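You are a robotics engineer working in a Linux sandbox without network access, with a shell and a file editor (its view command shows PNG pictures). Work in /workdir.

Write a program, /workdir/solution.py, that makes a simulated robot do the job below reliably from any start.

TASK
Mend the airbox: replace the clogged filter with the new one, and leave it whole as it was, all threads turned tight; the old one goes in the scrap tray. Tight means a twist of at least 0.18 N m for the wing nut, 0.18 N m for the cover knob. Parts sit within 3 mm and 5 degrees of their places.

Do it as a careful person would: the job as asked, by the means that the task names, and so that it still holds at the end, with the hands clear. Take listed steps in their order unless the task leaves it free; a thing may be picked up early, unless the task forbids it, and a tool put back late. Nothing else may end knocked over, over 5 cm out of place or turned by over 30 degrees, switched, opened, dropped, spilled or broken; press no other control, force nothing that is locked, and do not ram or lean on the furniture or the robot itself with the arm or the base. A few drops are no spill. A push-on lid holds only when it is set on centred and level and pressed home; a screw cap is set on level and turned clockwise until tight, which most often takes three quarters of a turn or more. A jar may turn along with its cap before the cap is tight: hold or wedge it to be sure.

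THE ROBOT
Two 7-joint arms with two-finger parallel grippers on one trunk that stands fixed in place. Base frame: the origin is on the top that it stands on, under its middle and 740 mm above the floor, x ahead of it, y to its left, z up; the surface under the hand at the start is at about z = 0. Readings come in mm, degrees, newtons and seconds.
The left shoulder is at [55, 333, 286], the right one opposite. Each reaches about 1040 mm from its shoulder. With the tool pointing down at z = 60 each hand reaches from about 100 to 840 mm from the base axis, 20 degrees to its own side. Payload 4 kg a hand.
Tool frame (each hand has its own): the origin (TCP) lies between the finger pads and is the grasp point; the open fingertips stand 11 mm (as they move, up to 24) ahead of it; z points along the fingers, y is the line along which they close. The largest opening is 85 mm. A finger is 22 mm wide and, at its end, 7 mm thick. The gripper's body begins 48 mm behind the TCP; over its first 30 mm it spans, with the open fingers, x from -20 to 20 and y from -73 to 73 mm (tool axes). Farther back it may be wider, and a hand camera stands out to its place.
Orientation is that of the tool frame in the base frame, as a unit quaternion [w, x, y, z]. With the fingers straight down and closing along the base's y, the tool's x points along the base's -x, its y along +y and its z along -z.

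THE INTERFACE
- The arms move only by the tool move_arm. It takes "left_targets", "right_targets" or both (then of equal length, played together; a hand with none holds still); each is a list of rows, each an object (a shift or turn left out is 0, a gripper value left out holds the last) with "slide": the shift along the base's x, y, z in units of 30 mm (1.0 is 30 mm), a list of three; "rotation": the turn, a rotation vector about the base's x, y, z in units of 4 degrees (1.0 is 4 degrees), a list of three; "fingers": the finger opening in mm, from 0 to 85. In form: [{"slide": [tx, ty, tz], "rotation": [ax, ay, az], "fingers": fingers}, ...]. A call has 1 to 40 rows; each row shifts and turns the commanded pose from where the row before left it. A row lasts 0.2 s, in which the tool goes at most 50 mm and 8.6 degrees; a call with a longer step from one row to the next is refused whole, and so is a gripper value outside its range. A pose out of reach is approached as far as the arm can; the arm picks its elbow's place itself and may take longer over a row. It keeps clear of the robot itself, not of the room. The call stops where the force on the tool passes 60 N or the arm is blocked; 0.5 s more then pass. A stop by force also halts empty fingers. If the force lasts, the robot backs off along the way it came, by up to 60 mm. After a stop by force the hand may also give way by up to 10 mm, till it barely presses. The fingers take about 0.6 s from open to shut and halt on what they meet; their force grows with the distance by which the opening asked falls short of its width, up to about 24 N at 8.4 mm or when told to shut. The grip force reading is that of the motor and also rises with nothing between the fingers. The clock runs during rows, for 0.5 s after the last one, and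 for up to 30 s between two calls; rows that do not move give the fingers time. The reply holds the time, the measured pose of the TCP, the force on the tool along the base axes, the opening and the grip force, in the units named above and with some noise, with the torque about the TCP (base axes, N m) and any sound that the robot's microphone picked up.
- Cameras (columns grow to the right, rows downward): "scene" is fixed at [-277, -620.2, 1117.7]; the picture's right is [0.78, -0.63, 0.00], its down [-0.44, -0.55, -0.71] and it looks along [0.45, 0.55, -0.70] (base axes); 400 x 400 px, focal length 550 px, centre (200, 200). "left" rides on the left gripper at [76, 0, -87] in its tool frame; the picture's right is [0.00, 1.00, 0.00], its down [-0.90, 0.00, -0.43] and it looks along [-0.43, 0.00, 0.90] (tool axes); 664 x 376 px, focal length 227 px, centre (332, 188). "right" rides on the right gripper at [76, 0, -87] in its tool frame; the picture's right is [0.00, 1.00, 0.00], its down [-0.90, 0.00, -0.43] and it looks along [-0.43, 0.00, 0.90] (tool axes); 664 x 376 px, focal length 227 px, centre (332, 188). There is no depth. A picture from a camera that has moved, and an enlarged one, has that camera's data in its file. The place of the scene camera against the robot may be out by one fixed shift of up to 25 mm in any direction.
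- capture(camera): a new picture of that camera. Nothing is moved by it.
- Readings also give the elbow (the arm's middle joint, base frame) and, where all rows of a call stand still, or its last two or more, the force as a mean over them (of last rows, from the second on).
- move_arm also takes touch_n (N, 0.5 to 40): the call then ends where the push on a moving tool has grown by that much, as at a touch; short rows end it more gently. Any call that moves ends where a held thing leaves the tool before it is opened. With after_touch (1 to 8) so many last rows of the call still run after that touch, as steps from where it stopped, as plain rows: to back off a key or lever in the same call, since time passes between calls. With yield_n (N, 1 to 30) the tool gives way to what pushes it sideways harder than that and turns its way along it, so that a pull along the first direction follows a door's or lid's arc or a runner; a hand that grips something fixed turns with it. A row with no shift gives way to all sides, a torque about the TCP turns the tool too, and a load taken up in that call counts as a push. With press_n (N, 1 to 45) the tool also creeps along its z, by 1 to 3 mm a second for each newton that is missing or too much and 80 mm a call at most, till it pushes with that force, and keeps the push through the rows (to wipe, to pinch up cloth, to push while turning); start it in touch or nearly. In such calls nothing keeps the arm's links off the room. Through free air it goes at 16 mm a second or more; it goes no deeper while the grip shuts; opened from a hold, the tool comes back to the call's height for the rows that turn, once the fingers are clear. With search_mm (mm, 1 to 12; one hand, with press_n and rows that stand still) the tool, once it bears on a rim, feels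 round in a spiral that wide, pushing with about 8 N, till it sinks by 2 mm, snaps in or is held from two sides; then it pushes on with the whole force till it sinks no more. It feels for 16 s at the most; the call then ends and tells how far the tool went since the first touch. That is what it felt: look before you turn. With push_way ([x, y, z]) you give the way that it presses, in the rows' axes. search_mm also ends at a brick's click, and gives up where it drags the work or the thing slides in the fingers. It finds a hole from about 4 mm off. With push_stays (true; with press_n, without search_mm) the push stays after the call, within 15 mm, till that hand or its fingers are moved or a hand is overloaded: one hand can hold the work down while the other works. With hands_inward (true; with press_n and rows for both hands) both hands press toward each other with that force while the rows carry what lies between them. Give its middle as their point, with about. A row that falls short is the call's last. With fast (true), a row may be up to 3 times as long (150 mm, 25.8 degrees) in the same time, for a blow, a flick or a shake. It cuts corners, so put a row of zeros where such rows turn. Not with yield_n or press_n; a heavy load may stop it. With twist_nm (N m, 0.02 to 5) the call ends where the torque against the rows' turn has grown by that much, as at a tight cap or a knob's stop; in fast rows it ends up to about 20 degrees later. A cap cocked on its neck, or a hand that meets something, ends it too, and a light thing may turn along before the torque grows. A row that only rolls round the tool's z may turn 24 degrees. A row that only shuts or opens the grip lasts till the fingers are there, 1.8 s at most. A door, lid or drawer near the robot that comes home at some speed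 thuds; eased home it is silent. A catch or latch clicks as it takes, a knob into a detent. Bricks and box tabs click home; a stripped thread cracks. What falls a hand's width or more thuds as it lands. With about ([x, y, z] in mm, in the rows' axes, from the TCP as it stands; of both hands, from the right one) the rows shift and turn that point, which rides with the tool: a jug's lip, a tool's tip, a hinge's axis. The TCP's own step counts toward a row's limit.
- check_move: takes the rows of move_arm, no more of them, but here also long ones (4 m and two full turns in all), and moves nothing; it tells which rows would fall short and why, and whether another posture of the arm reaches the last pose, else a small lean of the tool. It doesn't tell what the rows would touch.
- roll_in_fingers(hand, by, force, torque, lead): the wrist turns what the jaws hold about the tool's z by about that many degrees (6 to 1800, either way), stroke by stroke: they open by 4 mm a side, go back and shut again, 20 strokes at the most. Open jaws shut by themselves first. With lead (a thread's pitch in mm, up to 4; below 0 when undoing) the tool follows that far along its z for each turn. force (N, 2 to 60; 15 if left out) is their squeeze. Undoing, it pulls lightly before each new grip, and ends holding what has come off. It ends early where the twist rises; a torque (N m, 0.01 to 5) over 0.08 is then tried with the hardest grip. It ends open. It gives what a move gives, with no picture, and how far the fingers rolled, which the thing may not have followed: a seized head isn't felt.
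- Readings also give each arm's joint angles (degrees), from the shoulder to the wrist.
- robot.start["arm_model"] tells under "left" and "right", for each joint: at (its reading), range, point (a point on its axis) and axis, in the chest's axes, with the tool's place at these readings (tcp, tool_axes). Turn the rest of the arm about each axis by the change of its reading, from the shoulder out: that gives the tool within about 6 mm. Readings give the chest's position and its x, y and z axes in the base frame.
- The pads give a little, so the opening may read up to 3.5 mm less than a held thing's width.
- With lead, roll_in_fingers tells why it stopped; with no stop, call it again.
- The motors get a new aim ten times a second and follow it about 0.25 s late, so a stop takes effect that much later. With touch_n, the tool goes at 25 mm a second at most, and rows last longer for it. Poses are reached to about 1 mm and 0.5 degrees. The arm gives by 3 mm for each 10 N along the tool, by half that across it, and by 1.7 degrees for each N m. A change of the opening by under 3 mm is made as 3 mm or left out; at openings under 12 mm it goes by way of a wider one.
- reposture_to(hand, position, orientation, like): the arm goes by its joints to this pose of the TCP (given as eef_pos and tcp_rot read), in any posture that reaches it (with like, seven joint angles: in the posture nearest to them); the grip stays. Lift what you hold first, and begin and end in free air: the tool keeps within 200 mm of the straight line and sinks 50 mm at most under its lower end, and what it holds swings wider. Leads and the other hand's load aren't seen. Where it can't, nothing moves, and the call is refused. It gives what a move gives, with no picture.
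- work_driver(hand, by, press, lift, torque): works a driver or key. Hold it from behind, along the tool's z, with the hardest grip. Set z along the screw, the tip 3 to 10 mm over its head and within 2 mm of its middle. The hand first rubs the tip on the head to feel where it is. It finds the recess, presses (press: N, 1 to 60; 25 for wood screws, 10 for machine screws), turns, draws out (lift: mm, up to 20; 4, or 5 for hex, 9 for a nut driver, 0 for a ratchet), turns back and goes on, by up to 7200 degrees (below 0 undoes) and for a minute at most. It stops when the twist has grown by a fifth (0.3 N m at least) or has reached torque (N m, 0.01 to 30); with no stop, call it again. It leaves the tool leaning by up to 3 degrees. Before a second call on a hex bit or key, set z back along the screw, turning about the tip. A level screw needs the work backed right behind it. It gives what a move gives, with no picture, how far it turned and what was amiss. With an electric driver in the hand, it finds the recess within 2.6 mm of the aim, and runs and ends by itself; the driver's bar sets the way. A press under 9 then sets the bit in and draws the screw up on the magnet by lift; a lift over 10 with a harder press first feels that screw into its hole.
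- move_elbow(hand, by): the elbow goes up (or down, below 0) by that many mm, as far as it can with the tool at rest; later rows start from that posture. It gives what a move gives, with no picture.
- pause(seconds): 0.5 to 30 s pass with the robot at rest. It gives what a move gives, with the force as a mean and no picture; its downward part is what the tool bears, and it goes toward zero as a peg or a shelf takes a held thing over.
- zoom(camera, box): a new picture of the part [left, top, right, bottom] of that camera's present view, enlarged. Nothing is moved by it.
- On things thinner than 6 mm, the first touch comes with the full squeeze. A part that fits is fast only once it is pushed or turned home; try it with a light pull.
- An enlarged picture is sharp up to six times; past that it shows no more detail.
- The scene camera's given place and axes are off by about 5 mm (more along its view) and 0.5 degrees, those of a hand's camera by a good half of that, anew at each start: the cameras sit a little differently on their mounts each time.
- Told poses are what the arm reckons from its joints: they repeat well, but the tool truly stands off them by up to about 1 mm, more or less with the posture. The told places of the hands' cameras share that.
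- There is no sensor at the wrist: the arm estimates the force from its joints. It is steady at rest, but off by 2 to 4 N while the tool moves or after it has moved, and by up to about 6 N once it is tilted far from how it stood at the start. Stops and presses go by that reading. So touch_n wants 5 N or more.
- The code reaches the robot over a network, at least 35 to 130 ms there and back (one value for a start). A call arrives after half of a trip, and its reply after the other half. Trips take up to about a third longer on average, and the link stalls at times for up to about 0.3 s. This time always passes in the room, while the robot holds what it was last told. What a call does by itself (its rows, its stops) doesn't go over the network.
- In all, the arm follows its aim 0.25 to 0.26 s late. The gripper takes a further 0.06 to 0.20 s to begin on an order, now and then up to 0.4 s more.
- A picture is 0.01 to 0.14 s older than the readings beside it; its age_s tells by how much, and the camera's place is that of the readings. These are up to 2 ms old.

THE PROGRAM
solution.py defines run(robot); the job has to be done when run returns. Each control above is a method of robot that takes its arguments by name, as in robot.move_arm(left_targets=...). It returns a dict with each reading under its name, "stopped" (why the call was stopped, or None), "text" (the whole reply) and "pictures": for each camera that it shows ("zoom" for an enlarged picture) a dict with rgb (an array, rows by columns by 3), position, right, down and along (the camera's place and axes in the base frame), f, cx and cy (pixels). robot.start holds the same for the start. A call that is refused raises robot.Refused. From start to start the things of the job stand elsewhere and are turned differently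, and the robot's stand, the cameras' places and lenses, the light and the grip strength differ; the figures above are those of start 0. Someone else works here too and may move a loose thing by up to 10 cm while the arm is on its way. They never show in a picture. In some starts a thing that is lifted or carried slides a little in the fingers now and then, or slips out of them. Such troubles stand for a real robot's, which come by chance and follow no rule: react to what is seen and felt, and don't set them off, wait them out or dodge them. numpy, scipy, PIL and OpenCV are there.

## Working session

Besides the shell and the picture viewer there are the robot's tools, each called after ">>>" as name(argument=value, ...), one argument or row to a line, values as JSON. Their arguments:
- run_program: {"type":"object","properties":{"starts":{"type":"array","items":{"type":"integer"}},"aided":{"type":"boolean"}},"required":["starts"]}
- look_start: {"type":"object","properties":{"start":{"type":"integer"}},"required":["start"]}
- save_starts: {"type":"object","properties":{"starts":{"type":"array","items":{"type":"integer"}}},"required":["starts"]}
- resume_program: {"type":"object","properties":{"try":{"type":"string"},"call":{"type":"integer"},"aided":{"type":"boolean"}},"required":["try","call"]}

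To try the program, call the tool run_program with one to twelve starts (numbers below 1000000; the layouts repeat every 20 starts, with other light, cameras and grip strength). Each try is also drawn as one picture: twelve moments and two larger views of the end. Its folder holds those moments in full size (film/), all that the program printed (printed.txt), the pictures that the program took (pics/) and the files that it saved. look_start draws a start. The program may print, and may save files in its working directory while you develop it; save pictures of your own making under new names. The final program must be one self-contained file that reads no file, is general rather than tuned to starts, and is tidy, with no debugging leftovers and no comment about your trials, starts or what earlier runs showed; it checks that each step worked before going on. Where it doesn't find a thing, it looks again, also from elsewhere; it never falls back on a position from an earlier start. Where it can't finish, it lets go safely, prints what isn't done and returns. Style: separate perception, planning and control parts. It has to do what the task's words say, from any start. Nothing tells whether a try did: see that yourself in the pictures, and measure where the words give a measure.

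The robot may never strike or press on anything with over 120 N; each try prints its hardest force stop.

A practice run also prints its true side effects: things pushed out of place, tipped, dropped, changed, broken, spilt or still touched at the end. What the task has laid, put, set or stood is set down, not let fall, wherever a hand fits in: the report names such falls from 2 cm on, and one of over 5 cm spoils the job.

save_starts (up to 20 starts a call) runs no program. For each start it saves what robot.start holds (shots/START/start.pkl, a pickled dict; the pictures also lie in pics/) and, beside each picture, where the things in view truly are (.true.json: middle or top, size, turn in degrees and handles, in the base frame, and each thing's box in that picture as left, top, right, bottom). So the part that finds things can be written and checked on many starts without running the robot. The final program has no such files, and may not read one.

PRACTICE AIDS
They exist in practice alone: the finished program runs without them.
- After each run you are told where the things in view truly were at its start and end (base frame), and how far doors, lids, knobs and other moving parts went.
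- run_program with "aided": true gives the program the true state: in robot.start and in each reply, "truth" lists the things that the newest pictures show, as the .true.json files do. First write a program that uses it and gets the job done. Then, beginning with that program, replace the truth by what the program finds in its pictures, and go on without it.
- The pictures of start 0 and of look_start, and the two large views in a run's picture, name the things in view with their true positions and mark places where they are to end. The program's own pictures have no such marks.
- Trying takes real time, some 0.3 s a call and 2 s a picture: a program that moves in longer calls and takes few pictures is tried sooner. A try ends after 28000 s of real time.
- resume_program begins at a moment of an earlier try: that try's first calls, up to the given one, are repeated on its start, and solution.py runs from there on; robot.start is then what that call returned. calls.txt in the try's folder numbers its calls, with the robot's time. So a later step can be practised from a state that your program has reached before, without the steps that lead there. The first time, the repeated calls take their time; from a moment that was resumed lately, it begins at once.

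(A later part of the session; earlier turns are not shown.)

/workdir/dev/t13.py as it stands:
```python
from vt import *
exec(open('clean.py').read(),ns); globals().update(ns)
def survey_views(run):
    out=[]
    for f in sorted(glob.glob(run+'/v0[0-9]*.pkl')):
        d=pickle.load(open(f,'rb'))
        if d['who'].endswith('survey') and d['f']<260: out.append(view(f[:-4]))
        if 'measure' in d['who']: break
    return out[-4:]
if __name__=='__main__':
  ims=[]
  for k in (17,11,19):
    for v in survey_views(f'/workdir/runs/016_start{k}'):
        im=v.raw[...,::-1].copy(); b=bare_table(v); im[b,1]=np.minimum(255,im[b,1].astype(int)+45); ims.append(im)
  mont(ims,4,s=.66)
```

```bash
cd /workdir; cat src/h_hand.py; sed -n 1,330p src/i_job.py
```

```text
# ======================================================================================
# Control
# ======================================================================================

class Mishap(Exception):
    """A step went wrong; it may be tried again."""


class Hand:
    """One arm with its gripper and camera."""

    TOUCH = 6.0     # N

    def __init__(self, robot, side, readings):
        self.robot, self.side, self.readings = robot, side, readings
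        self.reach = Reach(readings["arm_model"][side], np.array(readings["chest position"]))
        self.aim = self.pose            # the commanded pose
        self.mount = Pose()             # how its camera sits off the place that is told
        self.lens = None                # its camera's pose on the tool, focal length, centre and size
        self.grey = None                # the table's colour as its camera sees it
        self.load = None                # the part it holds,
        self.hold, self.span = None, 0  # that part's pose in the tool frame, and the jaws' width on it

    def reading(self, name):
        return np.array(self.readings[f"{self.side}_{name}"], float)

    @property
    def pose(self):
        return Pose(self.reading("eef_pos"), Rotation.from_quat(np.roll(self.reading("tcp_rot"), -1)).as_matrix())

    @property
    def width(self):
        return float(self.reading("width"))

    @property
    def twist(self):
        return self.reading("moment")[2]

    @property
    def load_points(self):
        """The held part's points in the tool frame."""
        return self.hold(self.load.shape.points) if self.load else np.zeros((0, 3))

    def send(self, rows, **options):
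        """Play the rows; tells why they were stopped, if they were."""
        reply = self.robot.move_arm(**{f"{self.side}_targets": rows}, **options)
        self.readings.update(reply)
        return reply["stopped"]

    def follow(self, path, fingers=None, linger=0, **options):
        """Go through these poses; tells whether a touch or twist that was asked for ended it."""
        for first in range(0, len(path), 36):
            poses = [self.aim] + path[first:first + 36]
            rows = [{"slide": ((b.p - a.p) / 30).tolist(), "rotation": (turn_vector(b.R @ a.R.T) / 4).tolist()}
                    for a, b in zip(poses, poses[1:])]
            if fingers is not None:
                rows[0]["fingers"] = float(fingers)
            stopped = self.send(rows + [{}] * linger, **options)
            felt = bool(stopped) and "asked" in stopped
            self.aim = self.on_line(poses) if felt else self.pose if stopped else poses[-1]
            if self.load and self.width < self.span - 6:
                self.load.pose, self.load.lost, self.load.fell = self.pose @ self.hold, True, True
                self.load = None
                raise Mishap("it slipped out of the fingers")
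            if felt:
                return True
            if stopped:
                raise Mishap(stopped.split(";")[0])
        return False

    def on_line(self, poses):
        """The commanded pose after a touch: on the line of these poses, as far as the tool got."""
        way, here = unit(poses[-1].p - poses[0].p), self.pose
        turned = wrap(tool_yaw(here) - tool_yaw(poses[0])) * (not np.allclose(poses[0].R, poses[1].R, atol=0.01))
        return poses[0].moved(way * ((here.p - poses[0].p) @ way), UP * turned)

    def yaw_change(self, goal):
        """The roll to the goal, going the way that keeps the last joint within its range."""
        joint = self.reading("joint angles")[6] * self.reach.sense
        easy = [self.reach.easy_yaw(pose) for pose in (self.aim, goal)]
        now = joint + wrap(tool_yaw(self.aim) - easy[0] - joint)
        change = wrap(tool_yaw(goal) - tool_yaw(self.aim))
        then = now + change - wrap(easy[1] - easy[0])
        return change - 360 * np.sign(then) * (abs(then) > 190)

    def is_at(self, goal):
        return np.linalg.norm(self.pose.p - goal.p) < 2.5 and self.pose.angle_to(goal) < 1.5

    def move(self, goal, step=45, **options):
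        """Go to a pose through free air, and make sure of being there."""
        for _ in range(3):
            if self.follow(glide(self.aim, goal, self.yaw_change(goal), step), **options):
                return True
            if self.is_at(goal):
                self.aim = self.aim.moved(0.25 * (self.pose.p - goal.p))
                return False
            self.aim = self.pose
        raise Mishap(f"the {self.side} arm did not get where it was sent")

    def cross(self, goal, step, aside, fingers):
        """Go a long way through free air, in legs, lifting the elbow wherever it has swung out."""
        path = detour(self.aim, goal, self.yaw_change(goal), step, aside)
        for leg in np.array_split(path, np.ceil(len(path) / 12)):
            self.raise_elbow()
            self.follow(list(leg), fingers)
        self.raise_elbow()
        if not self.is_at(goal):
            self.move(goal, step)

    def raise_elbow(self):
        sunk = (self.reach.elbow(self.aim) - self.reading("elbow"))[2]
        if sunk > 40:
            self.readings.update(self.robot.move_elbow(hand=self.side, by=float(sunk)))

    def swing(self, goal):
        """Go to a pose by the joints, which also sets the elbow upright; for free air only."""
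        self.readings.update(self.robot.reposture_to(
            hand=self.side, position=goal.p.tolist(), like=[float(a) for a in self.reach.posture(goal)],
            orientation=np.roll(Rotation.from_matrix(goal.R).as_quat(), 1).tolist()))
        self.aim = self.pose

    @property
    def is_contorted(self):
        """Whether the shoulder has turned far aside, or the wrist is bent the wrong way."""
        joints = self.reading("joint angles")
        return abs(joints[0] - self.reach.sense * bearing(self.reach.to_wrist(self.pose))) > 70 or joints[5] < 0

    def rise(self, by, step=3, **options):
        """Shift straight up, or down, whatever the tool bears."""
        return self.follow(glide(self.aim, self.aim.moved(UP * by), 0, step), **options)

    def feel_down(self, z):
        """Lower the TCP to this height; tells whether it came to bear on something on the way."""
        while self.aim.p[2] > z + 0.1:
            if self.rise(z - self.aim.p[2], step=4, touch_n=self.TOUCH) or self.pose.p[2] > z + 1.2:
                before = self.pose.p[2]
                self.rise(-2.5)
                if before - self.pose.p[2] < 1.2:
                    self.rise(self.pose.p[2] - self.aim.p[2] - 0.5)
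                    return True
        return False

    def helix(self, axis, angle, pitch, step):
        """Poses that turn the tool about an upright axis as a thread of this pitch does."""
        count = int(np.ceil(abs(angle) / step))
        arm = self.aim.p - level(axis, self.aim.p[2])
        return [self.aim.moved(turn(UP * a) @ arm - arm + UP * pitch * a / 360, UP * a)
                for a in angle * np.arange(1, count + 1) / count]

    def roll(self, angle, pitch=0.0, **options):
        """Turn an upright tool about its own axis; anticlockwise from above is positive."""
        return self.follow(self.helix(self.aim.p, angle, pitch, 12), **options)

    def fingers(self, opening):
        self.send([{"fingers": float(opening)}, {}, {}])

    def close(self, part):
        self.fingers(0)
        if not -3 - 2 * part.lies < self.width - part.girth(self.pose) < 5:
            raise Mishap("the fingers did not close on it squarely")
        self.load, self.hold, self.span = part, self.pose.inverse() @ part.pose, self.width

    def release(self):
        part, self.load = self.load, None
        part.pose, part.fell = self.pose @ self.hold, False
        self.fingers(min(85, max(part.opening, self.span + 16)))

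    def look(self, point=None, half=None):
        """A picture: the whole view, or `half` mm to each side of a point, enlarged."""
        picture = self.robot.capture(camera=self.side)["pictures"][self.side] if point is None else \
            self.robot.zoom(camera=self.side, box=self.box_around(point, half))["pictures"]["zoom"]
        view = View(picture, self.pose, self.width, self.mount, self.grey)
        if point is None:
            self.lens = (self.pose.inverse() @ view.told, view.f, view.centre, view.rgb.shape[1::-1])
        if self.grey is None:
            columns, rows = view.table_pixels().T
            view.grey = self.grey = np.median(view.rgb[rows, columns], axis=0)
        return view

    def box_around(self, point, half):
        seat, f, centre, size = self.lens
        x, y, depth = (self.pose @ seat @ self.mount).inverse()(point)
        radius = min(max(f * half * np.linalg.norm([x, y, depth]) / depth ** 2, 25), size[1] / 2)
        middle = np.clip(centre + f * np.array([x, y]) / depth, radius, np.array(size) - radius)
        return [int(edge) for edge in (*(middle - radius), *(middle + radius))]


# ======================================================================================
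# The job
# ======================================================================================

LOOK_RISE = 42.0        # how far over its grip the hand looks at a part
STATIONS = (("left", (360, 380), 180, 10), ("right", (280, 0), 0, 15), ("right", (380, 40), 180, 10),
            ("right", (360, -260), 180, 10))
REST = {"left": tool_pose((280, 560, HIGH), 180), "right": tool_pose((360, -330, HIGH), 180)}
ENOUGH_TWIST, AIMED_TWIST = 0.28, 0.5       # N m; the task asks for 0.18
TRIES = 6


class Job:
    def __init__(self, robot):
        readings = dict(robot.start)
        self.hands = {side: Hand(robot, side, readings) for side in ("right", "left")}
        self.worker = self.hands["right"]
        self.parts = make_parts()
        self.knob, self.cover, self.nut, self.retainer, self.old, self.new, self.tray = self.parts
        self.table, self.stud, self.surveys = None, None, 0
        self.chosen, self.shunned = None, []        # the grip chosen last, and those that came to nothing
        self.steps = [("look over the table", self.survey, None), ("measure the airbox", self.measure, None)]
        self.steps += [(f"take off the {part.name}", self.take_off, part)
                       for part in (self.knob, self.cover, self.nut, self.retainer)]
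        self.steps += [("put the clogged filter in the scrap tray", self.scrap, self.old)]
        self.steps += [(f"put on the {part.name}", self.put_on, part)
                       for part in (self.new, self.retainer, self.nut, self.cover, self.knob)]
        self.steps += [("see that the clogged filter is still in the tray", self.scrap, self.old)]

    def run(self):
        while self.steps and self.persist(*self.steps[0]):
            self.steps.pop(0)
        self.let_go()
        print("Not done: " + "; ".join(step[0] for step in self.steps) if self.steps else "The airbox is mended.")

    def persist(self, title, action, part):
        self.shunned = []
        for attempt in range(TRIES):
            self.chosen = None
            try:
                action(*[part] if part else [])
                return True
            except (Mishap, self.worker.robot.Refused) as mishap:
                print(f"{title}: {mishap}")
                self.shunned += [self.chosen] if self.chosen else []
                self.let_go(rest=attempt % 2)
        return False

    def let_go(self, rest=True):
        """Set down whatever is held, and get the hands clear."""
        for hand in self.hands.values():
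            for action in (self.unload, self.withdraw) + (self.rest,) * rest:
                try:
                    action(hand)
                except (Mishap, hand.robot.Refused) as mishap:
                    print(f"clearing the {hand.side} hand: {mishap}")

    def unload(self, hand):
        if hand.load and self.on_stud(hand.pose @ hand.hold):
            if hand.load.pitch and self.is_caught():
                return hand.release()
            self.lift_off_stud()
        if hand.load:
            self.park(hand)

    def withdraw(self, hand):
        if hand.load:
            hand.feel_down(0)
            hand.release()
        hand.fingers(min(85, max(hand.width + 8, 46)))
        hand.rise(max(0, 200 - hand.aim.p[2]), step=15)

    # ---------------------------------------------------------------- getting about

    def known(self):
        return [part for part in self.parts if part.pose and not part.lost]

    def terrain(self, *without, strays=True):
        return Terrain(self.table, self.stud, [part for part in self.known() if part not in without], strays)

    def fly(self, hand, goal):
        """Go to a pose high over the table."""
        hand.rise(max(0, HIGH - 50 - hand.aim.p[2]), step=45, fingers=85)
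        hand.swing(goal)

    def rest(self, hand):
        if np.linalg.norm(hand.aim.p - REST[hand.side].p) > 10:
            self.fly(hand, REST[hand.side])

    def travel(self, hand, goal, opening=None):
        """Up, across and down to the goal, no higher than the things on the way call for."""
        for other in self.hands.values():
            if other is not hand:
                self.rest(other)
        if hand.is_contorted and not hand.load:
            self.fly(hand, tool_pose((330, hand.reach.shoulder[1] / 4, HIGH - 50), tool_yaw(goal)))
        terrain, step = self.terrain(hand.load), 22 if hand.load else 45
        _, z, aside = self.route(hand, terrain, goal, opening)
        if z > hand.aim.p[2]:
            hand.rise(z - hand.aim.p[2], step)
        hand.cross(at_least(goal, z), step, aside, opening)
        if z > goal.p[2] + 1 and terrain.crowding(goal, hand.width) < BLOCKED:
            hand.move(goal, step)
        elif z > goal.p[2] + 1 and hand.feel_down(goal.p[2]):
            raise Mishap("the hand met something on its way down")

    def route(self, hand, terrain, goal, opening=None):
        points = np.vstack([gripper_points(max(hand.width, opening or 0)), hand.load_points[::3]])
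        return terrain.route(hand.reach, hand.aim, goal, hand.yaw_change(goal), points)

    def look_for_strays(self, hand):
        """Note what lies below the hand that was not there before."""
        known = self.terrain(hand.load, strays=False).grown[1]
        self.table.notice(hand.look(), self.table.around(hand.aim.p, 110), known, hand.pose(hand.load_points))

    def work_yaw(self):
        """The yaw from which the hand can turn half a turn clockwise on the stud."""
        return self.worker.reach.easy_yaw(tool_pose(self.stud, 0)) + 90

    # ---------------------------------------------------------------- finding things

    def survey(self):
        """Map the table from high up, from other places each time; find airbox, new filter and tray."""
        views, shift = [], 45 * heading(140 * self.surveys) * (self.surveys > 0)
        self.surveys += 1
        for side, place, yaw, lean in STATIONS:
            hand = self.hands[side]
            self.fly(hand, tool_pose(level(place, HIGH) + shift, yaw, lean))
            views.append(hand.look())
            for part, z in ((self.cover, self.cover.seat), (self.new, 0)):
                part.pose = part.pose or self.spot(hand, views[-1], part, z)
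            if hand is not self.worker:
                self.rest(hand)
        table = TableMap(views)
        self.tray.pose = find_tray(views, table, self.tray)
        missing = [part.name for part in (self.cover, self.new, self.tray) if part.pose is None]
        if missing:
            raise Mishap("found no " + " and no ".join(missing))
        if self.stud is None:
            self.stud = level(self.cover.middle, STUD_TOP)
            self.knob.pose = upright(level(self.stud, self.knob.seat))
        for part in self.known():
            if part.foot < 10:
                table.cap(table.around(part.middle, part.shape.radius + 20), TRAY_FLOOR * (part is self.tray))
        table.outline_airbox(self.stud)
        table.fill_hollows()
        table.heights[table.around(np.zeros(3), 50)] = np.maximum(table.heights[table.around(np.zeros(3), 50)], 90)
        for hand in self.hands.values():
            table.heights[table.around(hand.reach.shoulder, 58)] = HIGH
        self.table = table

    def spot(self, hand, view, part, z):
        """Look more closely at what might be the part, standing at height z, in a wide picture."""
        shape = part.shape
        for place in likely_places(view, part, z + shape.middle[2])[:8]:
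            pose = recognise(hand.look(place, 1.5 * shape.bound + 15), part, [upright(level(place, z))],
                             0.5 * shape.bound + 12)
            if pose:
                return Pose(level(pose.p, z), pose.R)
        return None

    def measure(self):
        """Look at the airbox from all sides, to learn the stud's place and the camera's."""
        hand, views = self.worker, []
        hand.mount = Pose()
        for turned, z in ((60, 290), (20, 195), (-70, 195), (-160, 195), (-220, 290), (-240, 195)):
            self.travel(hand, tool_pose(level(self.stud, z), self.work_yaw() + turned), 85)
            views.append(hand.look(level(self.stud, 115), 60))
        found = calibrate(views, self.cover, self.knob)
        if found is None:
            self.cover.pose = self.stud = None
            self.survey()
            raise Mishap("the cover and its knob were not seen clearly")
        hand.mount, self.cover.pose, self.knob.pose = found
        self.stud = level(self.knob.pose.p, STUD_TOP)
        for part in (self.nut, self.retainer, self.old):
            part.pose = upright(level(self.stud, part.seat))

    def on_stud(self, pose):
        return apart(pose.p, self.stud) < 10.5 and pose.p[2] > 25 and pose.tilt < 35

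    def screens(self, part, place):
        """The bodies that may hide some of the part if its middle is at this place."""
        return [(STUD_SHAPE, Pose(self.stud))] + [
            (other.shape, other.pose) for other in self.known()
            if other is not part and other.middle[2] > place[2] and apart(other.middle, place) < 90]

    def see_on_stud(self, part):
        """From where the hand is: whether the part sits on the stud, and how."""
        heights = np.linspace(part.seat, part.thread, 3) if part.pitch else [part.seat]
        poses = [upright(level(self.stud, z), spin) for z in heights for spin in spins(part, 6)]
        view = self.worker.look(level(self.stud, part.seat + part.shape.height * 0.7), part.shape.radius + 18)
        others = self.screens(part, poses[0](part.shape.middle))
        pose = recognise(view, part, poses, 4, others)
        if pose and part.pitch and self.on_stud(pose):
            pose = on_axis(view, part, pose, self.stud, others)
        elif pose and abs(pose.p[2] - part.seat) < 2:
            pose = on_level(view, part, pose, part.seat, others)
        part.pose, part.lost = pose or part.pose, pose is None
        return not part.lost

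    def see_resting(self, hand, part):
        """From where the hand is: whether the part rests about where it is thought to, and how."""
        place = level(part.middle, part.foot if part.foot > 25 else 1.0)
        view, others = hand.look(part.middle, part.shape.bound + 22), self.screens(part, part.middle)
        merit, pose = fit_resting(view, part, place, 18, others)
        part.lost = merit < LEAST_MERIT
        if part.lost:
            return False
        foot = part.shape.lowest(pose)
        floor = min((0.0, TRAY_FLOOR), key=lambda z: abs(z - foot))
        if hand is not self.worker:
            pose = pose.moved(UP * (np.round(place[2] - 1) - foot))
        elif abs(foot - floor) < 2:
            pose = on_level(view, part, pose, pose.p[2] + floor - foot, others)
        part.pose = pose
        self.table.strays[self.table.around(part.middle, part.shape.bound + 10)] = False
        return True

    def see_in_hand(self, hand):
        """Measure how the part sits in the fingers; tells where that puts it."""
        part, tool = hand.load, hand.pose
        expected = tool @ hand.hold
        part.pose = expected
        turns = np.arange(-30, 31, 6) if part.shape.period else [0]
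        view = hand.look(expected(part.shape.middle * 1.4), part.shape.radius + 20)
        others = [(STUD_SHAPE, Pose(self.stud))]
        pinch = Pose(expected(UP * part.pinch))
        for pivots in ((0,), (-8, 8, -16, 16), (-24, 24, -32, 32)):
            swung = [pinch.moved(0, tool.R[:, 1] * a) @ pinch.inverse() @ expected for a in pivots]
            poses = [pose.moved(-UP * drop, pose.axis * a) for pose in swung for drop in (0, 5, 10, 15) for a in turns]
            pose = recognise(view, part, poses, 4, others, tilt=3)
            if pose:
                break
        if pose is None:
            raise Mishap("it is not to be seen in the fingers")
        if np.linalg.norm(np.cross(pose.axis, expected.axis)) < 0.025 and abs(pose.p[2] - expected.p[2]) < 1.2:
            straight = expected.moved(pose.p - expected.p, UP * wrap(pose.spin - expected.spin))
            pose = on_level(view, part, straight, expected.p[2], others)
        part.pose, hand.hold = pose, tool.inverse() @ pose
        return pose

    def see_snagged(self, part):
        """From where the hand is: whether the part hangs on the stud above its seat, and how."""
        middle = level(self.stud, part.seat + 15) + part.shape.middle
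        view = self.worker.look(middle, part.shape.radius + 30)
        merit, pose = fit_snagged(view, part, self.stud, self.screens(part, middle))
        if merit > FAIR_MERIT and self.on_stud(pose):
            part.pose, part.lost = pose, False
        return not part.lost

    def inspect(self, part):
        """Go and look at the part from close above; tells whether it is where it was thought to be."""
        if self.on_stud(part.pose):
            above = max(STUD_TOP, part.seat + part.shape.height) + 32
            yaw = tool_yaw(self.worker.aim) if apart(self.worker.aim.p, self.stud) < 20 else self.work_yaw()
            self.travel(self.worker, tool_pose(level(self.stud, above), yaw), part.opening)
            return self.see_on_stud(part) or self.see_snagged(part)
        part.pose = part.righted
        _, tool, hand = self.choose_grip(part)
        self.travel(hand, tool.moved(UP * HOVER), part.opening)
        self.look_for_strays(hand)
        _, tool, hand = self.choose_grip(part)
        terrain, outlook = self.terrain(part), tool.moved(-LOOK_RISE * tool.axis)
        while terrain.crowding(outlook, part.opening) >= BLOCKED and outlook.p[2] < tool.p[2] + HOVER:
            outlook = outlook.moved(UP * 10)
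        self.travel(hand, outlook, part.opening)
        return self.see_resting(hand, part)

    def locate(self, part):
        """Go and look at the part where it was last; if it is not there, search for it."""
        last = part.pose
        if part.lost and apart(last.p, self.stud) < 30:
            part.pose = upright(level(self.stud, part.seat))
        if (not part.lost or self.on_stud(part.pose)) and self.inspect(part):
            return
        for pose in self.sightings(part, last.p):
            part.pose, part.lost = pose, False
            self.table.strays[self.table.around(part.middle, part.shape.bound + 45)] = False
            try:
                if self.inspect(part):
                    return
            except Mishap as mishap:
                print(f"looking for the {part.name}: {mishap}")
                part.lost = True
                self.let_go(rest=False)
        part.pose = last
        raise Mishap("it is nowhere to be seen")

    def sightings(self, part, last):
        """Go from lookout to lookout; yields the clear sights of a lost part at once, the doubtful ones last."""
        doubtful = []
        for hand, tool in self.lookouts(last):
            self.travel(hand, tool, 85)
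            merit, pose = self.scan(hand, part, last)
            if merit > FAIR_MERIT:
                yield pose
            elif merit > LEAST_MERIT:
                doubtful.append((merit, pose))
        for _, pose in sorted(doubtful, key=lambda fit: -fit[0]):
            yield pose

    def lookouts(self, place):
        """Hands and poses to search from: first above the place, then over the whole table."""
        terrain = self.terrain()
        near = [(hand, tool) for hand in self.hands.values() for turned in (70, -110, -20)
                for tool in [tool_pose(level(place, 260), hand.reach.easy_yaw(tool_pose(place, 0)) + turned, 10)]
                if hand.reach.strain(tool) < 5 and terrain.crowding(tool, 85) < BLOCKED]
        return near[:3] + [(self.hands[side], tool_pose(level(spot, HIGH), yaw, lean))
                           for side, spot, yaw, lean in sorted(STATIONS, key=lambda station: apart(station[1], place))]

    def scan(self, hand, part, last):
        """Merit and pose of the likeliest sight of a lost part from where the hand is."""
        shape, view, terrain = part.shape, hand.look(), self.terrain(strays=False)
        eye, middle = view.camera.p, min(shape.middle[2], shape.radius)
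        patches = sorted(likely_places(view, part, middle), key=lambda place: apart(place, last))
        places = [level(place, 1) for place in patches if terrain.admits(eye, level(place, shape.height + 12))][:8]
        if apart(eye, last) < 150:
            deck = max([other.deck for other in self.known() if self.on_stud(other.pose)] + [DISH_TOP - 5])
            places += [level(self.stud, deck)] + terrain.low_places(last)[:10]
        fits = [(0.0, None)]
        for place in places:
            centre = place + UP * middle
            if view.shows(view.project(centre), 12) and not view.behind_fingers(centre[None])[0]:
                closer = hand.look(centre, shape.bound + 44)
                merit, pose = fit_resting(closer, part, place, 40, self.screens(part, centre))
                if pose and (place[2] > 25 or terrain.admits(eye, pose(shape.middle) + UP * 20)):
                    fits.append((merit, pose))
```

```bash
cd /workdir; sed -n 330,700p src/i_job.py
```

```text
                    fits.append((merit, pose))
                if fits[-1][0] > FAIR_MERIT:
                    break
        return likeliest(fits)

    # ---------------------------------------------------------------- picking and placing

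    def handiest(self, terrain, grips):
        """Cost, tool pose and hand of the best of these grips for either hand."""
        options = []
        for hand in self.hands.values():
            cost, tool = terrain.best_grip(hand.reach, grips, shunned=self.shunned)
            options.append((cost + 3 * (hand is not self.worker), tool, hand))
        return cheapest(options)

    def righting_grip(self, terrain, part):
        """Cost, tool pose and hand for a lying part, with an eye to where it could then be stood up."""
        groups, weighed = lying_grips(part), []
        options = [(*terrain.best_grip(hand.reach, grips, shunned=self.shunned), hand)
                   for hand in self.hands.values() for grips in groups]
        options.sort(key=lambda option: option[0])
        for cost, tool, hand in options[:10]:
            if cost >= BLOCKED or weighed and cheapest(weighed)[0] < cost + 8:
                break
            ways = settings(part, tool.inverse() @ part.pose, part.girth(tool), tool_yaw(tool))
            parkings = terrain.parkings(hand.reach, ways, self.parking_spots(terrain, part, tool.p)[::2])
            weighed += [(cost + setting, (cost, tool, hand)) for setting, _ in parkings[:1]]
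        return cheapest(weighed)[1] if weighed else options[0]

    def choose_grip(self, part):
        """Cost, tool pose and hand for a loose part: the worker's, along the part's axis, if it can."""
        hand, terrain = self.worker, self.terrain(part)
        if part.lies:
            cost, tool, hand = self.righting_grip(terrain, part)
        else:
            grips = standing_grips(part, part.pose, 0)
            cost, tool = terrain.best_grip(hand.reach, grips, self.work_yaw(), self.shunned)
            if cost >= BLOCKED:
                cost, tool, hand = self.handiest(terrain, all_grips(part))
        if tool is None:
            raise Mishap("it is out of reach")
        self.chosen = tool
        return cost, tool, hand

    def clear_neighbour(self, part):
        """Set aside a loose part that keeps the fingers from this one; tells whether there was any."""
        loose = [other for other in self.known() if other.foot < 2 and other not in (part, self.tray)]
        if self.handiest(self.terrain(part, *loose), all_grips(part))[0] >= BLOCKED or not loose:
            return False
        other = min(loose, key=lambda other: apart(other.middle, part.middle) - other.shape.bound)
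        self.locate(other)
        cost, tool, hand = self.choose_grip(other)
        if cost < BLOCKED:
            self.carry_aside(hand, other, tool, part.middle)
        return cost < BLOCKED

    def shove(self, part):
        """Push a hemmed-in part into the open with the shut fingers; tells whether there was room to."""
        terrain = self.terrain(part)
        cost, tool, hand = self.handiest(terrain, terrain.shoves(part))
        if cost >= BLOCKED:
            return False
        self.chosen, shift = tool, SHOVE * unit(level(part.middle - tool.p, 0))
        self.travel(hand, tool.moved(UP * 30), 0)
        if hand.feel_down(tool.p[2]):
            raise Mishap("the fingers met something on their way down")
        part.lost = True
        hand.move(tool.moved(shift), step=4, touch_n=10)
        part.pose, part.lost = part.pose.moved(level(hand.pose.p - tool.p, 0) - shift / 8), False
        hand.move(hand.aim.moved(-shift / 15))
        hand.rise(LOOK_RISE, step=15)
        return True

    def carry_aside(self, hand, part, tool, clear_of=None):
        """Take a loose part with this grip and stand it on a free spot."""
        self.grasp(hand, part, tool)
        hand.rise(12, step=4)
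        self.see_in_hand(hand)
        self.park(hand, clear_of)

    def grasp(self, hand, part, tool):
        """Come down on the part from above and shut the fingers on it."""
        if apart(hand.aim.p, tool.p) > 45 or hand.aim.angle_to(tool) > 20:
            self.travel(hand, tool.moved(UP * LOOK_RISE), part.gape(tool))
        hand.move(Pose(level(tool.p, max(hand.aim.p[2], tool.p[2] + 5)), tool.R), fingers=part.gape(tool))
        if hand.feel_down(tool.p[2]) and hand.pose.p[2] > tool.p[2] + 2 * part.lies:
            raise Mishap("the fingers met something on their way down")
        hand.close(part)

    def lower_onto(self, hand, z):
        """Set the held part down on a surface at this height and let go of it."""
        shape = hand.load.shape
        hand.rise(min(0, z + 30 - shape.lowest(hand.aim @ hand.hold)), step=22)
        for _ in range(3):
            pose = self.see_in_hand(hand)
            place = level(pose(shape.middle), shape.lowest(pose) + 5)
            most = np.clip(185 - hand.aim.tilt, 30, MOST_LEAN)
            tool = upright(place, tool_yaw(hand.aim)) @ stance(shape, hand.hold, hand.span, most)
            if hand.aim.angle_to(tool) > 2.5:
                hand.move(tool, step=10)
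            if not hand.feel_down(hand.aim.p[2] - shape.lowest(hand.aim @ hand.hold) + z - 12):
                raise Mishap("it met no surface to stand on")
            leeway = 12 if tool.tilt < 140 else 5.5 if tool.tilt < 160 else 2.5
            if abs(shape.lowest(hand.pose @ hand.hold) - z) < max(leeway, 9 * (hand is not self.worker)):
                hand.release()
                return hand.rise(LOOK_RISE, step=15)
            hand.rise(8)
        self.table.strays[self.table.around(place, shape.radius)] = True
        raise Mishap("something lies where it was to stand")

    def parking_spots(self, terrain, part, near):
        """Free spots from which the worker can take the part again from above."""
        reach, yaw = self.worker.reach, self.work_yaw()
        return [spot for spot in terrain.free_spots(part, near)[:500] if reach.effort(grip_on(part, upright(spot), yaw)) < 1.5]

    def parking(self, hand, clear_of):
        """The tool's pose for setting the held part down."""
        part, terrain, shortlist = hand.load, self.terrain(hand.load), []
        spots = [spot for spot in self.parking_spots(terrain, part, hand.aim.p)
                 if clear_of is None or apart(spot, clear_of) > 170]
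        ways = settings(part, hand.hold, hand.span, tool_yaw(hand.aim))
        for cost, tool in terrain.parkings(hand.reach, ways, spots)[:20]:
            regrips = standing_grips(part, upright(level((tool @ hand.hold).p, 0), (tool @ hand.hold).spin), 0)
            shortlist.append((cost + terrain.best_grip(self.worker.reach, regrips)[0], tool))
        if not shortlist:
            raise Mishap("there is no free spot for it")
        shortlist.sort(key=lambda option: option[0])
        return cheapest((30 * cost + self.route(hand, terrain, tool)[0], tool) for cost, tool in shortlist[:6])[1]

    def park(self, hand, clear_of=None):
        """Set the held part down on a free spot, if need be well away from some place."""
        for _ in range(4):
            tool = self.parking(hand, clear_of)
            self.travel(hand, tool.moved(UP * 60))
            self.look_for_strays(hand)
            spot = (tool @ hand.hold)(hand.load.shape.middle)
            if not self.table.strays[self.table.around(spot, hand.load.shape.radius + 22)].any():
                break
        self.lower_onto(hand, 0)

    def take_from_stud(self, part, tool=None):
        hand = self.worker
        if part.pitch:
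            self.unscrew(part)
        else:
            self.grasp(hand, part, tool or grip_on(part, part.pose, self.work_yaw()))
        self.lift_off_stud()

    def lift_off_stud(self):
        hand = self.worker
        hand.rise(np.clip(STUD_TOP - (hand.aim @ hand.hold).p[2], 0, 14), step=3)
        hand.rise(STUD_TOP + 10 - (hand.aim @ hand.hold).p[2], step=12)

    def take_loose(self, part):
        """Get a loose part, just seen, into the worker's fingers along its axis; stand it up first if need be."""
        for _ in range(6):
            cost, tool, hand = self.choose_grip(part)
            if hand is self.worker and cost < BLOCKED and not part.lies and tool.axis @ part.pose.axis < -0.995:
                self.grasp(hand, part, tool)
                return hand.rise(12, step=4)
            if cost < BLOCKED or not (self.clear_neighbour(part) or self.shove(part)):
                self.carry_aside(hand, part, tool)
            self.locate(part)
        raise Mishap("it could not be got hold of from above")

    # ---------------------------------------------------------------- threads

    def regrip(self, part, wanted_yaw):
        """With open fingers round the part on the stud: roll to its flats and shut them."""
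        hand = self.worker
        easy = self.work_yaw() - 90
        yaw = wanted_yaw + wrap(part.pose.spin - wanted_yaw, part.shape.period)
        tool = grip_on(part, upright(level(self.stud, part.pose.p[2])), yaw)
        joint = hand.reading("joint angles")[6]
        change = (yaw - easy) - (joint + wrap(tool_yaw(hand.aim) - easy - joint))
        if abs(change) > 1:
            hand.roll(change)
        if hand.aim.p[2] > tool.p[2] + 5:
            self.grasp(hand, part, tool)
        else:
            hand.move(tool)
            hand.close(part)

    def is_caught(self):
        """Pull lightly: whether the thread holds the part."""
        hand = self.worker
        before = hand.pose.p[2]
        hand.rise(3)
        caught = hand.pose.p[2] - before < 1.5
        hand.rise(-3)
        return caught

    def check_on_stud(self, part):
        if not self.see_on_stud(part):
            raise Mishap("it is no longer on the stud")

    def unscrew(self, part):
        """Turn the part off its thread, half a turn at a time; ends holding it."""
        hand = self.worker
        for _ in range(24):
            self.regrip(part, self.work_yaw() - 180)
            hand.roll(180, part.pitch)
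            if part.pose.p[2] > part.thread - 2.5 and not self.is_caught():
                return
            hand.release()
            self.check_on_stud(part)
        raise Mishap("it does not come off its thread")

    def start_thread(self, part):
        """Turn the held part, resting on its thread, till the thread has taken it."""
        hand = self.worker
        for _ in range(3):
            hand.rise(-1)
            hand.follow(hand.helix(self.stud, -180, part.pitch, 8), twist_nm=0.5)
            hand.rise(1)
            if self.is_caught():
                hand.release()
                return self.check_on_stud(part)
            hand.follow(hand.helix(self.stud, wrap(self.work_yaw() - tool_yaw(hand.aim) - 90) + 90, 0, 8))
            hand.feel_down(hand.aim.p[2] - 4)
        raise Mishap("its thread does not take")

    def wind_tight(self, part):
        """Turn on for half a turn at most, the last of it step by step; gives the twist that it then held."""
        hand = self.worker
        start, shut = tool_yaw(hand.aim), hand.width
        hand.follow(hand.helix(hand.aim.p, -165, part.pitch, 3), twist_nm=0.3)
        twists = [0.0]
        while len(twists) < 12 and wrap(start - tool_yaw(hand.aim) - 90) < 95:
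            hand.follow(hand.helix(hand.aim.p, -4, part.pitch, 4), linger=2)
            twists.append(hand.twist)
            if np.mean(twists[-2:]) > AIMED_TWIST or hand.width > shut + 0.7:
                break
        hand.release()
        return twists[-1] - hand.twist

    def tighten(self, part):
        """Run the part down its thread, and turn it till it has twice held enough twist."""
        hand, held = self.worker, []
        for _ in range(30):
            self.regrip(part, self.work_yaw())
            if part.pose.p[2] - part.seat > part.pitch:
                hand.roll(-180, part.pitch, twist_nm=0.5)
                hand.release()
            else:
                held.append(self.wind_tight(part))
            self.check_on_stud(part)
            if len(held) > 1 and min(held[-2:]) >= ENOUGH_TWIST and part.pose.p[2] < part.seat + 1.5:
                print(f"The {part.name} holds {held[-1]:.2f} N m.")
                return
        raise Mishap("it does not get tight")

    # ---------------------------------------------------------------- the steps

    def take_off(self, part):
        self.locate(part)
        if self.on_stud(part.pose):
            self.take_from_stud(part)
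        elif apart(part.middle, self.stud) < 70 + part.shape.radius or part.foot > 15:
            self.take_loose(part)
        else:
            return
        self.park(self.worker)
        if not self.see_resting(self.worker, part):
            raise Mishap("it does not stand where it was put")

    def in_tray(self, part):
        x, y, z = self.tray.pose.inverse()(part.middle)
        return abs(x) < 50 and abs(y) < 35 and z < 40

    def scrap(self, part):
        hand = self.worker
        if self.tray.pose is None:
            self.survey()
        self.locate(part)
        if self.in_tray(part) and not part.fell:
            return
        if self.on_stud(part.pose):
            terrain, options = self.terrain(part), []
            for lean in LEANS:
                cost, tool = terrain.best_grip(hand.reach, standing_grips(part, part.pose, lean), self.work_yaw())
                options.append((cost + self.tray_grip(standing_grips(part, upright(UP * 0), lean)[0][1])[0], tool))
            self.take_from_stud(part, cheapest(options)[1])
        else:
            self.take_loose(part)
        cost, tool = self.tray_grip(stance(part.shape, hand.hold, hand.span))
        if tool is None:
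            raise Mishap("the arm cannot bring it to the tray")
        self.travel(hand, tool.moved(UP * 70))
        believed = self.tray.pose
        poses = [believed.moved(0, UP * spin) for spin in (-6, -3, 0, 3, 6)]
        seen = recognise(hand.look(), self.tray, poses, 28, [(part.shape, hand.pose @ hand.hold)])
        self.tray.pose = seen and upright(level(seen.p, 0), seen.spin)
        if seen is None:
            self.table.strays[self.table.around(believed.p, 150)] = True
            raise Mishap("the tray is not where it was")
        hand.move(hand.aim.moved(self.tray.pose.p - believed.p))
        self.lower_onto(hand, TRAY_FLOOR)
        if not (self.see_resting(hand, part) and self.in_tray(part)):
            raise Mishap("it is not in the tray")

    def tray_grip(self, standing):
        """Cost and pose of the tool for setting a part in the tray, given its pose for doing so at the origin."""
        tools = [(0, upright(self.tray.pose.p + UP * TRAY_FLOOR, yaw) @ standing, 85) for yaw in range(0, 360, 15)]
        return self.terrain(self.old).best_grip(self.worker.reach, tools)

    def slip_on(self, part):
        """Lower the held part over the stud to its seat or thread, feeling round if it catches."""
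        hand = self.worker
        end = part.thread or part.seat
        self.see_in_hand(hand)
        spin = part.pose.spin + self.work_yaw() - tool_yaw(hand.aim) if part.pitch or part is self.new else 0
        self.travel(hand, upright(self.stud + UP * 10, spin) @ hand.hold.inverse())
        rounds = [np.zeros(3)] * 3 + [r * heading(a) for r in (0.8, 1.6) for a in (0, 180, 60, 240, 120, 300)]
        pose = self.see_in_hand(hand)
        for offset in rounds:
            tool = upright(level(self.stud, pose.p[2]) + offset, spin) @ hand.hold.inverse()
            hand.move(tool)
            hand.move(tool.moved(-UP * 1.5))
            hand.feel_down(hand.aim.p[2] - (pose.p[2] - end) - 2)
            pose = self.see_in_hand(hand)
            if pose.p[2] < end + 1.3:
                return
            hand.rise(5)
            pose = pose.moved(UP * 5)
        raise Mishap("it does not go over the stud")

    def is_on(self, part):
        """Whether the part sits squarely on its seat, or has begun on its thread."""
        highest = part.thread - 0.8 if part.pitch else part.seat + 1.5
        return apart(part.pose.p, self.stud) < 2.5 and part.pose.tilt < 4 and 25 < part.pose.p[2] < highest

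    def put_on(self, part):
        hand = self.worker
        self.locate(part)
        if part.fell or not self.is_on(part):
            if self.on_stud(part.pose):
                self.take_from_stud(part)
            else:
                self.take_loose(part)
            self.slip_on(part)
            if part.pitch:
                self.start_thread(part)
            else:
                hand.release()
                self.locate(part)
        if part.pitch:
            self.tighten(part)
        elif not self.is_on(part):
            raise Mishap("it is not seated")
        hand.rise(max(0, STUD_TOP + 45 - hand.aim.p[2]), step=15)


def run(robot):
    Job(robot).run()
```

```bash
cd /workdir/dev; cat t23.py; cat ed.py; cat ../src/z_dev.py ../src/zz_drops.txt ../src/zz_chaos.txt
```

```text
from t13 import *
P={p.name:p for p in make_parts()}
for n,p in list(P.items())[:5]:
  for tilt,roll in p.rests:
    p.pose=p.shape.resting(turn([0,tilt,0])@turn(UP*roll),np.array([300,0,0.]))
    g=sorted([x[0] for x in lying_grips(p) if x],key=lambda g:g[0]); out=[]
    for c,t,o in g[:5]:
        hold=t.inverse()@p.pose; s=stance(p.shape,hold,p.girth(t)); r=s@hold
        out.append('c%.0f y%.0f l%.0f o%.0f>l%.0f t%.0f gap%.0f'%(c,tool_yaw(t),180-t.tilt,o,180-s.tilt,r.tilt,p.shape.lowest(r)))
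    print(n,tilt,roll,len(g),' | '.join(out))
def sub(p,*pairs):
    p='/workdir/src/'+p; s=open(p).read()
    for a,b in pairs:
        if isinstance(a,tuple):
            i=s.index(a[0]); j=s.index(a[1],i) if a[1] else len(s); s=s[:i]+b+s[j:]
        else:
            assert s.count(a)==1,(a,s.count(a)); s=s.replace(a,b)
    open(p,'w').write(s)


# ---- development harness
import pickle, time, traceback, os
_log=open('log.txt','w',buffering=1); _n=[0]; _S={'truth':{}}
np.set_printoptions(precision=2,suppress=True,linewidth=250)
def _who():
    return '>'.join(f.name for f in traceback.extract_stack()[:-2] if f.name not in ('<module>','run','_run_code','_run_module_as_main','persist','follow','_w','send','_send'))
def _L(*a): print(*a,file=_log)
_send0=Hand.send
def _send(self,rows,**o):
    s=_send0(self,rows,**o); r=self.readings; _S['calls']=_S.get('calls',0)+1
    extra=[l for l in r['text'].split('\n') if not l.startswith(('left','right','chest','time_s'))]
    _L('#%d t%.0f'%(_S['calls'],r['time_s']),self.side[0],_who(),len(rows),self.pose.p,'yaw %.0f'%tool_yaw(self.pose),'w',self.width,'F',self.reading('contact_force'),'Mz',self.twist,'J',self.reading('joint angles').round(),'E',self.reading('elbow').round(),' | '.join(extra)[:170])
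    return s
Hand.send=_send
class _Rob:
    def __init__(s,r): s.r=r; s.start=r.start; s.Refused=r.Refused
    def __getattr__(s,k):
        f=getattr(s.r,k)
        def g(**kw):
            rep=f(**kw)
            if k in('zoom','capture'):
                _S['calls']=_S.get('calls',0)+1; _S['pic']=rep['pictures']['zoom' if k=='zoom' else kw['camera']]; _S['truth']={t['name']:t for t in rep.get('truth',[])}
            if k=='reposture_to':
                _S['calls']=_S.get('calls',0)+1; h=kw['hand']; _L('#%d t%.0f'%(_S['calls'],rep['time_s']),h[0],_who(),rep[h+'_eef_pos'],'J',rep[h+'_joint angles'],'like',np.round(kw['like']),' | '.join(l for l in rep['text'].split('\n') if not l.startswith(('left','right','chest','time_s'))))
            return rep
        return g
_look0=Hand.look
def _w(self,*a):
    v=_look0(self,*a); _n[0]+=1; v.id=_n[0]; v.raw=_S['pic']['rgb']; v.truth=_S['truth']
    d={k:x for k,x in _S['pic'].items() if k!='rgb'}; d.update(p=v.tool.p,R=v.tool.R,w=v.opening,grey=v.grey,mount=(self.mount.p,self.mount.R),truth=list(_S['truth'].values()),who=_who(),side=self.side)
    pickle.dump(d,open('v%03d.pkl'%v.id,'wb')); cv2.imwrite('v%03d.png'%v.id,np.ascontiguousarray(v.raw[...,::-1])); return v
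Hand.look=_w
_TN={'cover':'airbox cover','retainer':'filter retainer'}
_ref0=refine
def refine(*a,**k):
    r=_ref0(*a,**k); _S.setdefault('met',[]).append(round(float(r[1]),2)); return r
def _wrapfit(f):
    def _w(view,part,*a,**k):
        _S['met']=[]; t0=time.time(); res=f(view,part,*a,**k); t=view.truth.get(_TN.get(part.name,part.name))
        m,pose=res if isinstance(res,tuple) else (None,res)
        _L('   v%03d'%view.id,f.__name__,_who(),part.name,'met',_S['met'] if m is None else round(m,2),*(['NONE'] if pose is None else [pose(part.shape.middle) if m else pose.p,'tilt %.1f spin %.0f col %.2f'%(pose.tilt,pose.spin,colour_share(view,part.colour,pose(part.shape.bulk)))]),*(['T',t.get('centre'),t.get('foot_top_z'),t.get('yaw'),t.get('tilt')] if t else []),'%.1fs'%(time.time()-t0))
        pickle.dump(dict(part=part.name,pose=pose and (pose.p,pose.R)),open('r%03d.pkl'%view.id,'wb')); return res
    return _w
recognise,on_level,on_axis,fit_resting,fit_snagged=map(_wrapfit,(recognise,on_level,on_axis,fit_resting,fit_snagged))
_cal0=calibrate
def calibrate(*a):
    r=_cal0(*a); _L('CAL',r and (r[0].p,turn_vector(r[0].R),r[1].p,r[2].p,r[2].spin)); return r
_no0=TableMap.notice
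def _notice(self,view,cells,known,load=()):
    _no0(self,view,cells,known,load); s=self.strays&cells
    pickle.dump(dict(cells=cells,known=known.astype(np.int16),load=load),open('n%03d.pkl'%view.id,'wb'))
    _L('   v%03d'%view.id,'NOTICE',_who(),s.sum(),self.places[s].mean(0) if s.any() else '')
TableMap.notice=_notice
_print=print
def print(*a,**k):
    _print(*a,**k)
    if 'file' not in k: _L('PRINT',*a)
def run(robot):
    job=Job(_Rob(robot))
    try: job.run()
    finally:
        if job.table: np.save('heights.npy',job.table.heights)

# ---- practice only: tumble parts onto the table again and again, to exercise the recovery
import random
def run(robot):
    job=Job(_Rob(robot)); h=job.worker
    for s in job.steps[:6]:
        assert job.persist(*s)
    rng=random.Random(int(h.mount.p[0]*1e6))
    def fetch(part):
        job.locate(part); job.take_loose(part)
    for n,part in enumerate([job.retainer,job.nut,job.knob,job.retainer,job.nut,job.new,job.knob,job.retainer]):
        if not job.persist('fetch %s'%part.name,fetch,part): print('FAILED before',n); break
        ter=job.terrain(part); spots=ter.free_spots(part,job.stud)[:25]
        for _ in range(50):
            spot=rng.choice(spots); lean=rng.choice([45,60,70] if part is job.retainer else [0,-30,30,45,60])
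            tool=tool_pose(level(spot,rng.uniform(90,150)),rng.uniform(-180,180),lean)
            if h.reach.effort(tool)<1.5 and ter.crowding(tool,85)<4: break
        try:
            job.travel(h,tool); part.pose=h.pose@h.hold; part.lost=True; h.load=None; h.fingers(85)
        except Mishap as m: print('setup',m)
        job.let_go(rest=False); t0=h.readings['time_s']; _L('DROP',part.name,tool.p,lean)
        def recover(part):
            job.locate(part); _L('FOUND',part.name,part.middle,'tilt %.0f'%part.pose.tilt); _S.setdefault('tl',[]).append(round(part.pose.tilt)); job.take_loose(part); job.park(h)
            if not job.see_resting(h,part): raise Mishap('not standing')
        _S['tl']=[]; ok=job.persist('  '+part.name,recover,part)
        print(n,part.name,'OK' if ok else 'FAILED',_S['tl'],'%.0fs'%(h.readings['time_s']-t0))
        if not ok: break
    job.let_go(); np.save('heights.npy',job.table.heights)

# ---- practice only: let go of carried parts at random, to exercise the recovery
import random
CHAOS={'cover knob':.5,'wing nut':.4,'retainer':.25,'cover':.25,'new filter':.25,'clogged filter':.25}
_send1=Hand.send; _C={'n':0,'plan':None}
_close0=Hand.close
def _close(self,part):
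    _close0(self,part)
    if 'rng' not in _C: _C['rng']=random.Random(int(self.mount.p[0]*1e6))
    r=_C['rng']; _C['plan']=r.uniform(2,45) if r.random()<CHAOS[part.name] and _C['n']<4 else None
Hand.close=_close
def _send(self,rows,**o):
    w=_who()
    if self.load and _C['plan'] is not None and not any(k in w for k in('unscrew','tighten','start_thread','fingers','is_caught')):
        if _C['plan']<len(rows):
            k=int(_C['plan']); _C['plan']=None; _C['n']+=1; rows=[dict(x) for x in rows[:k+2]]; rows[k]['fingers']=min(85.,self.span+12); _L('CHAOS',self.load.name)
            _send1(self,rows); return _send1(self,[{'fingers':0.},{},{}]) or 'chaos'
        _C['plan']-=len(rows)
    return _send1(self,rows,**o)
Hand.send=_send
```

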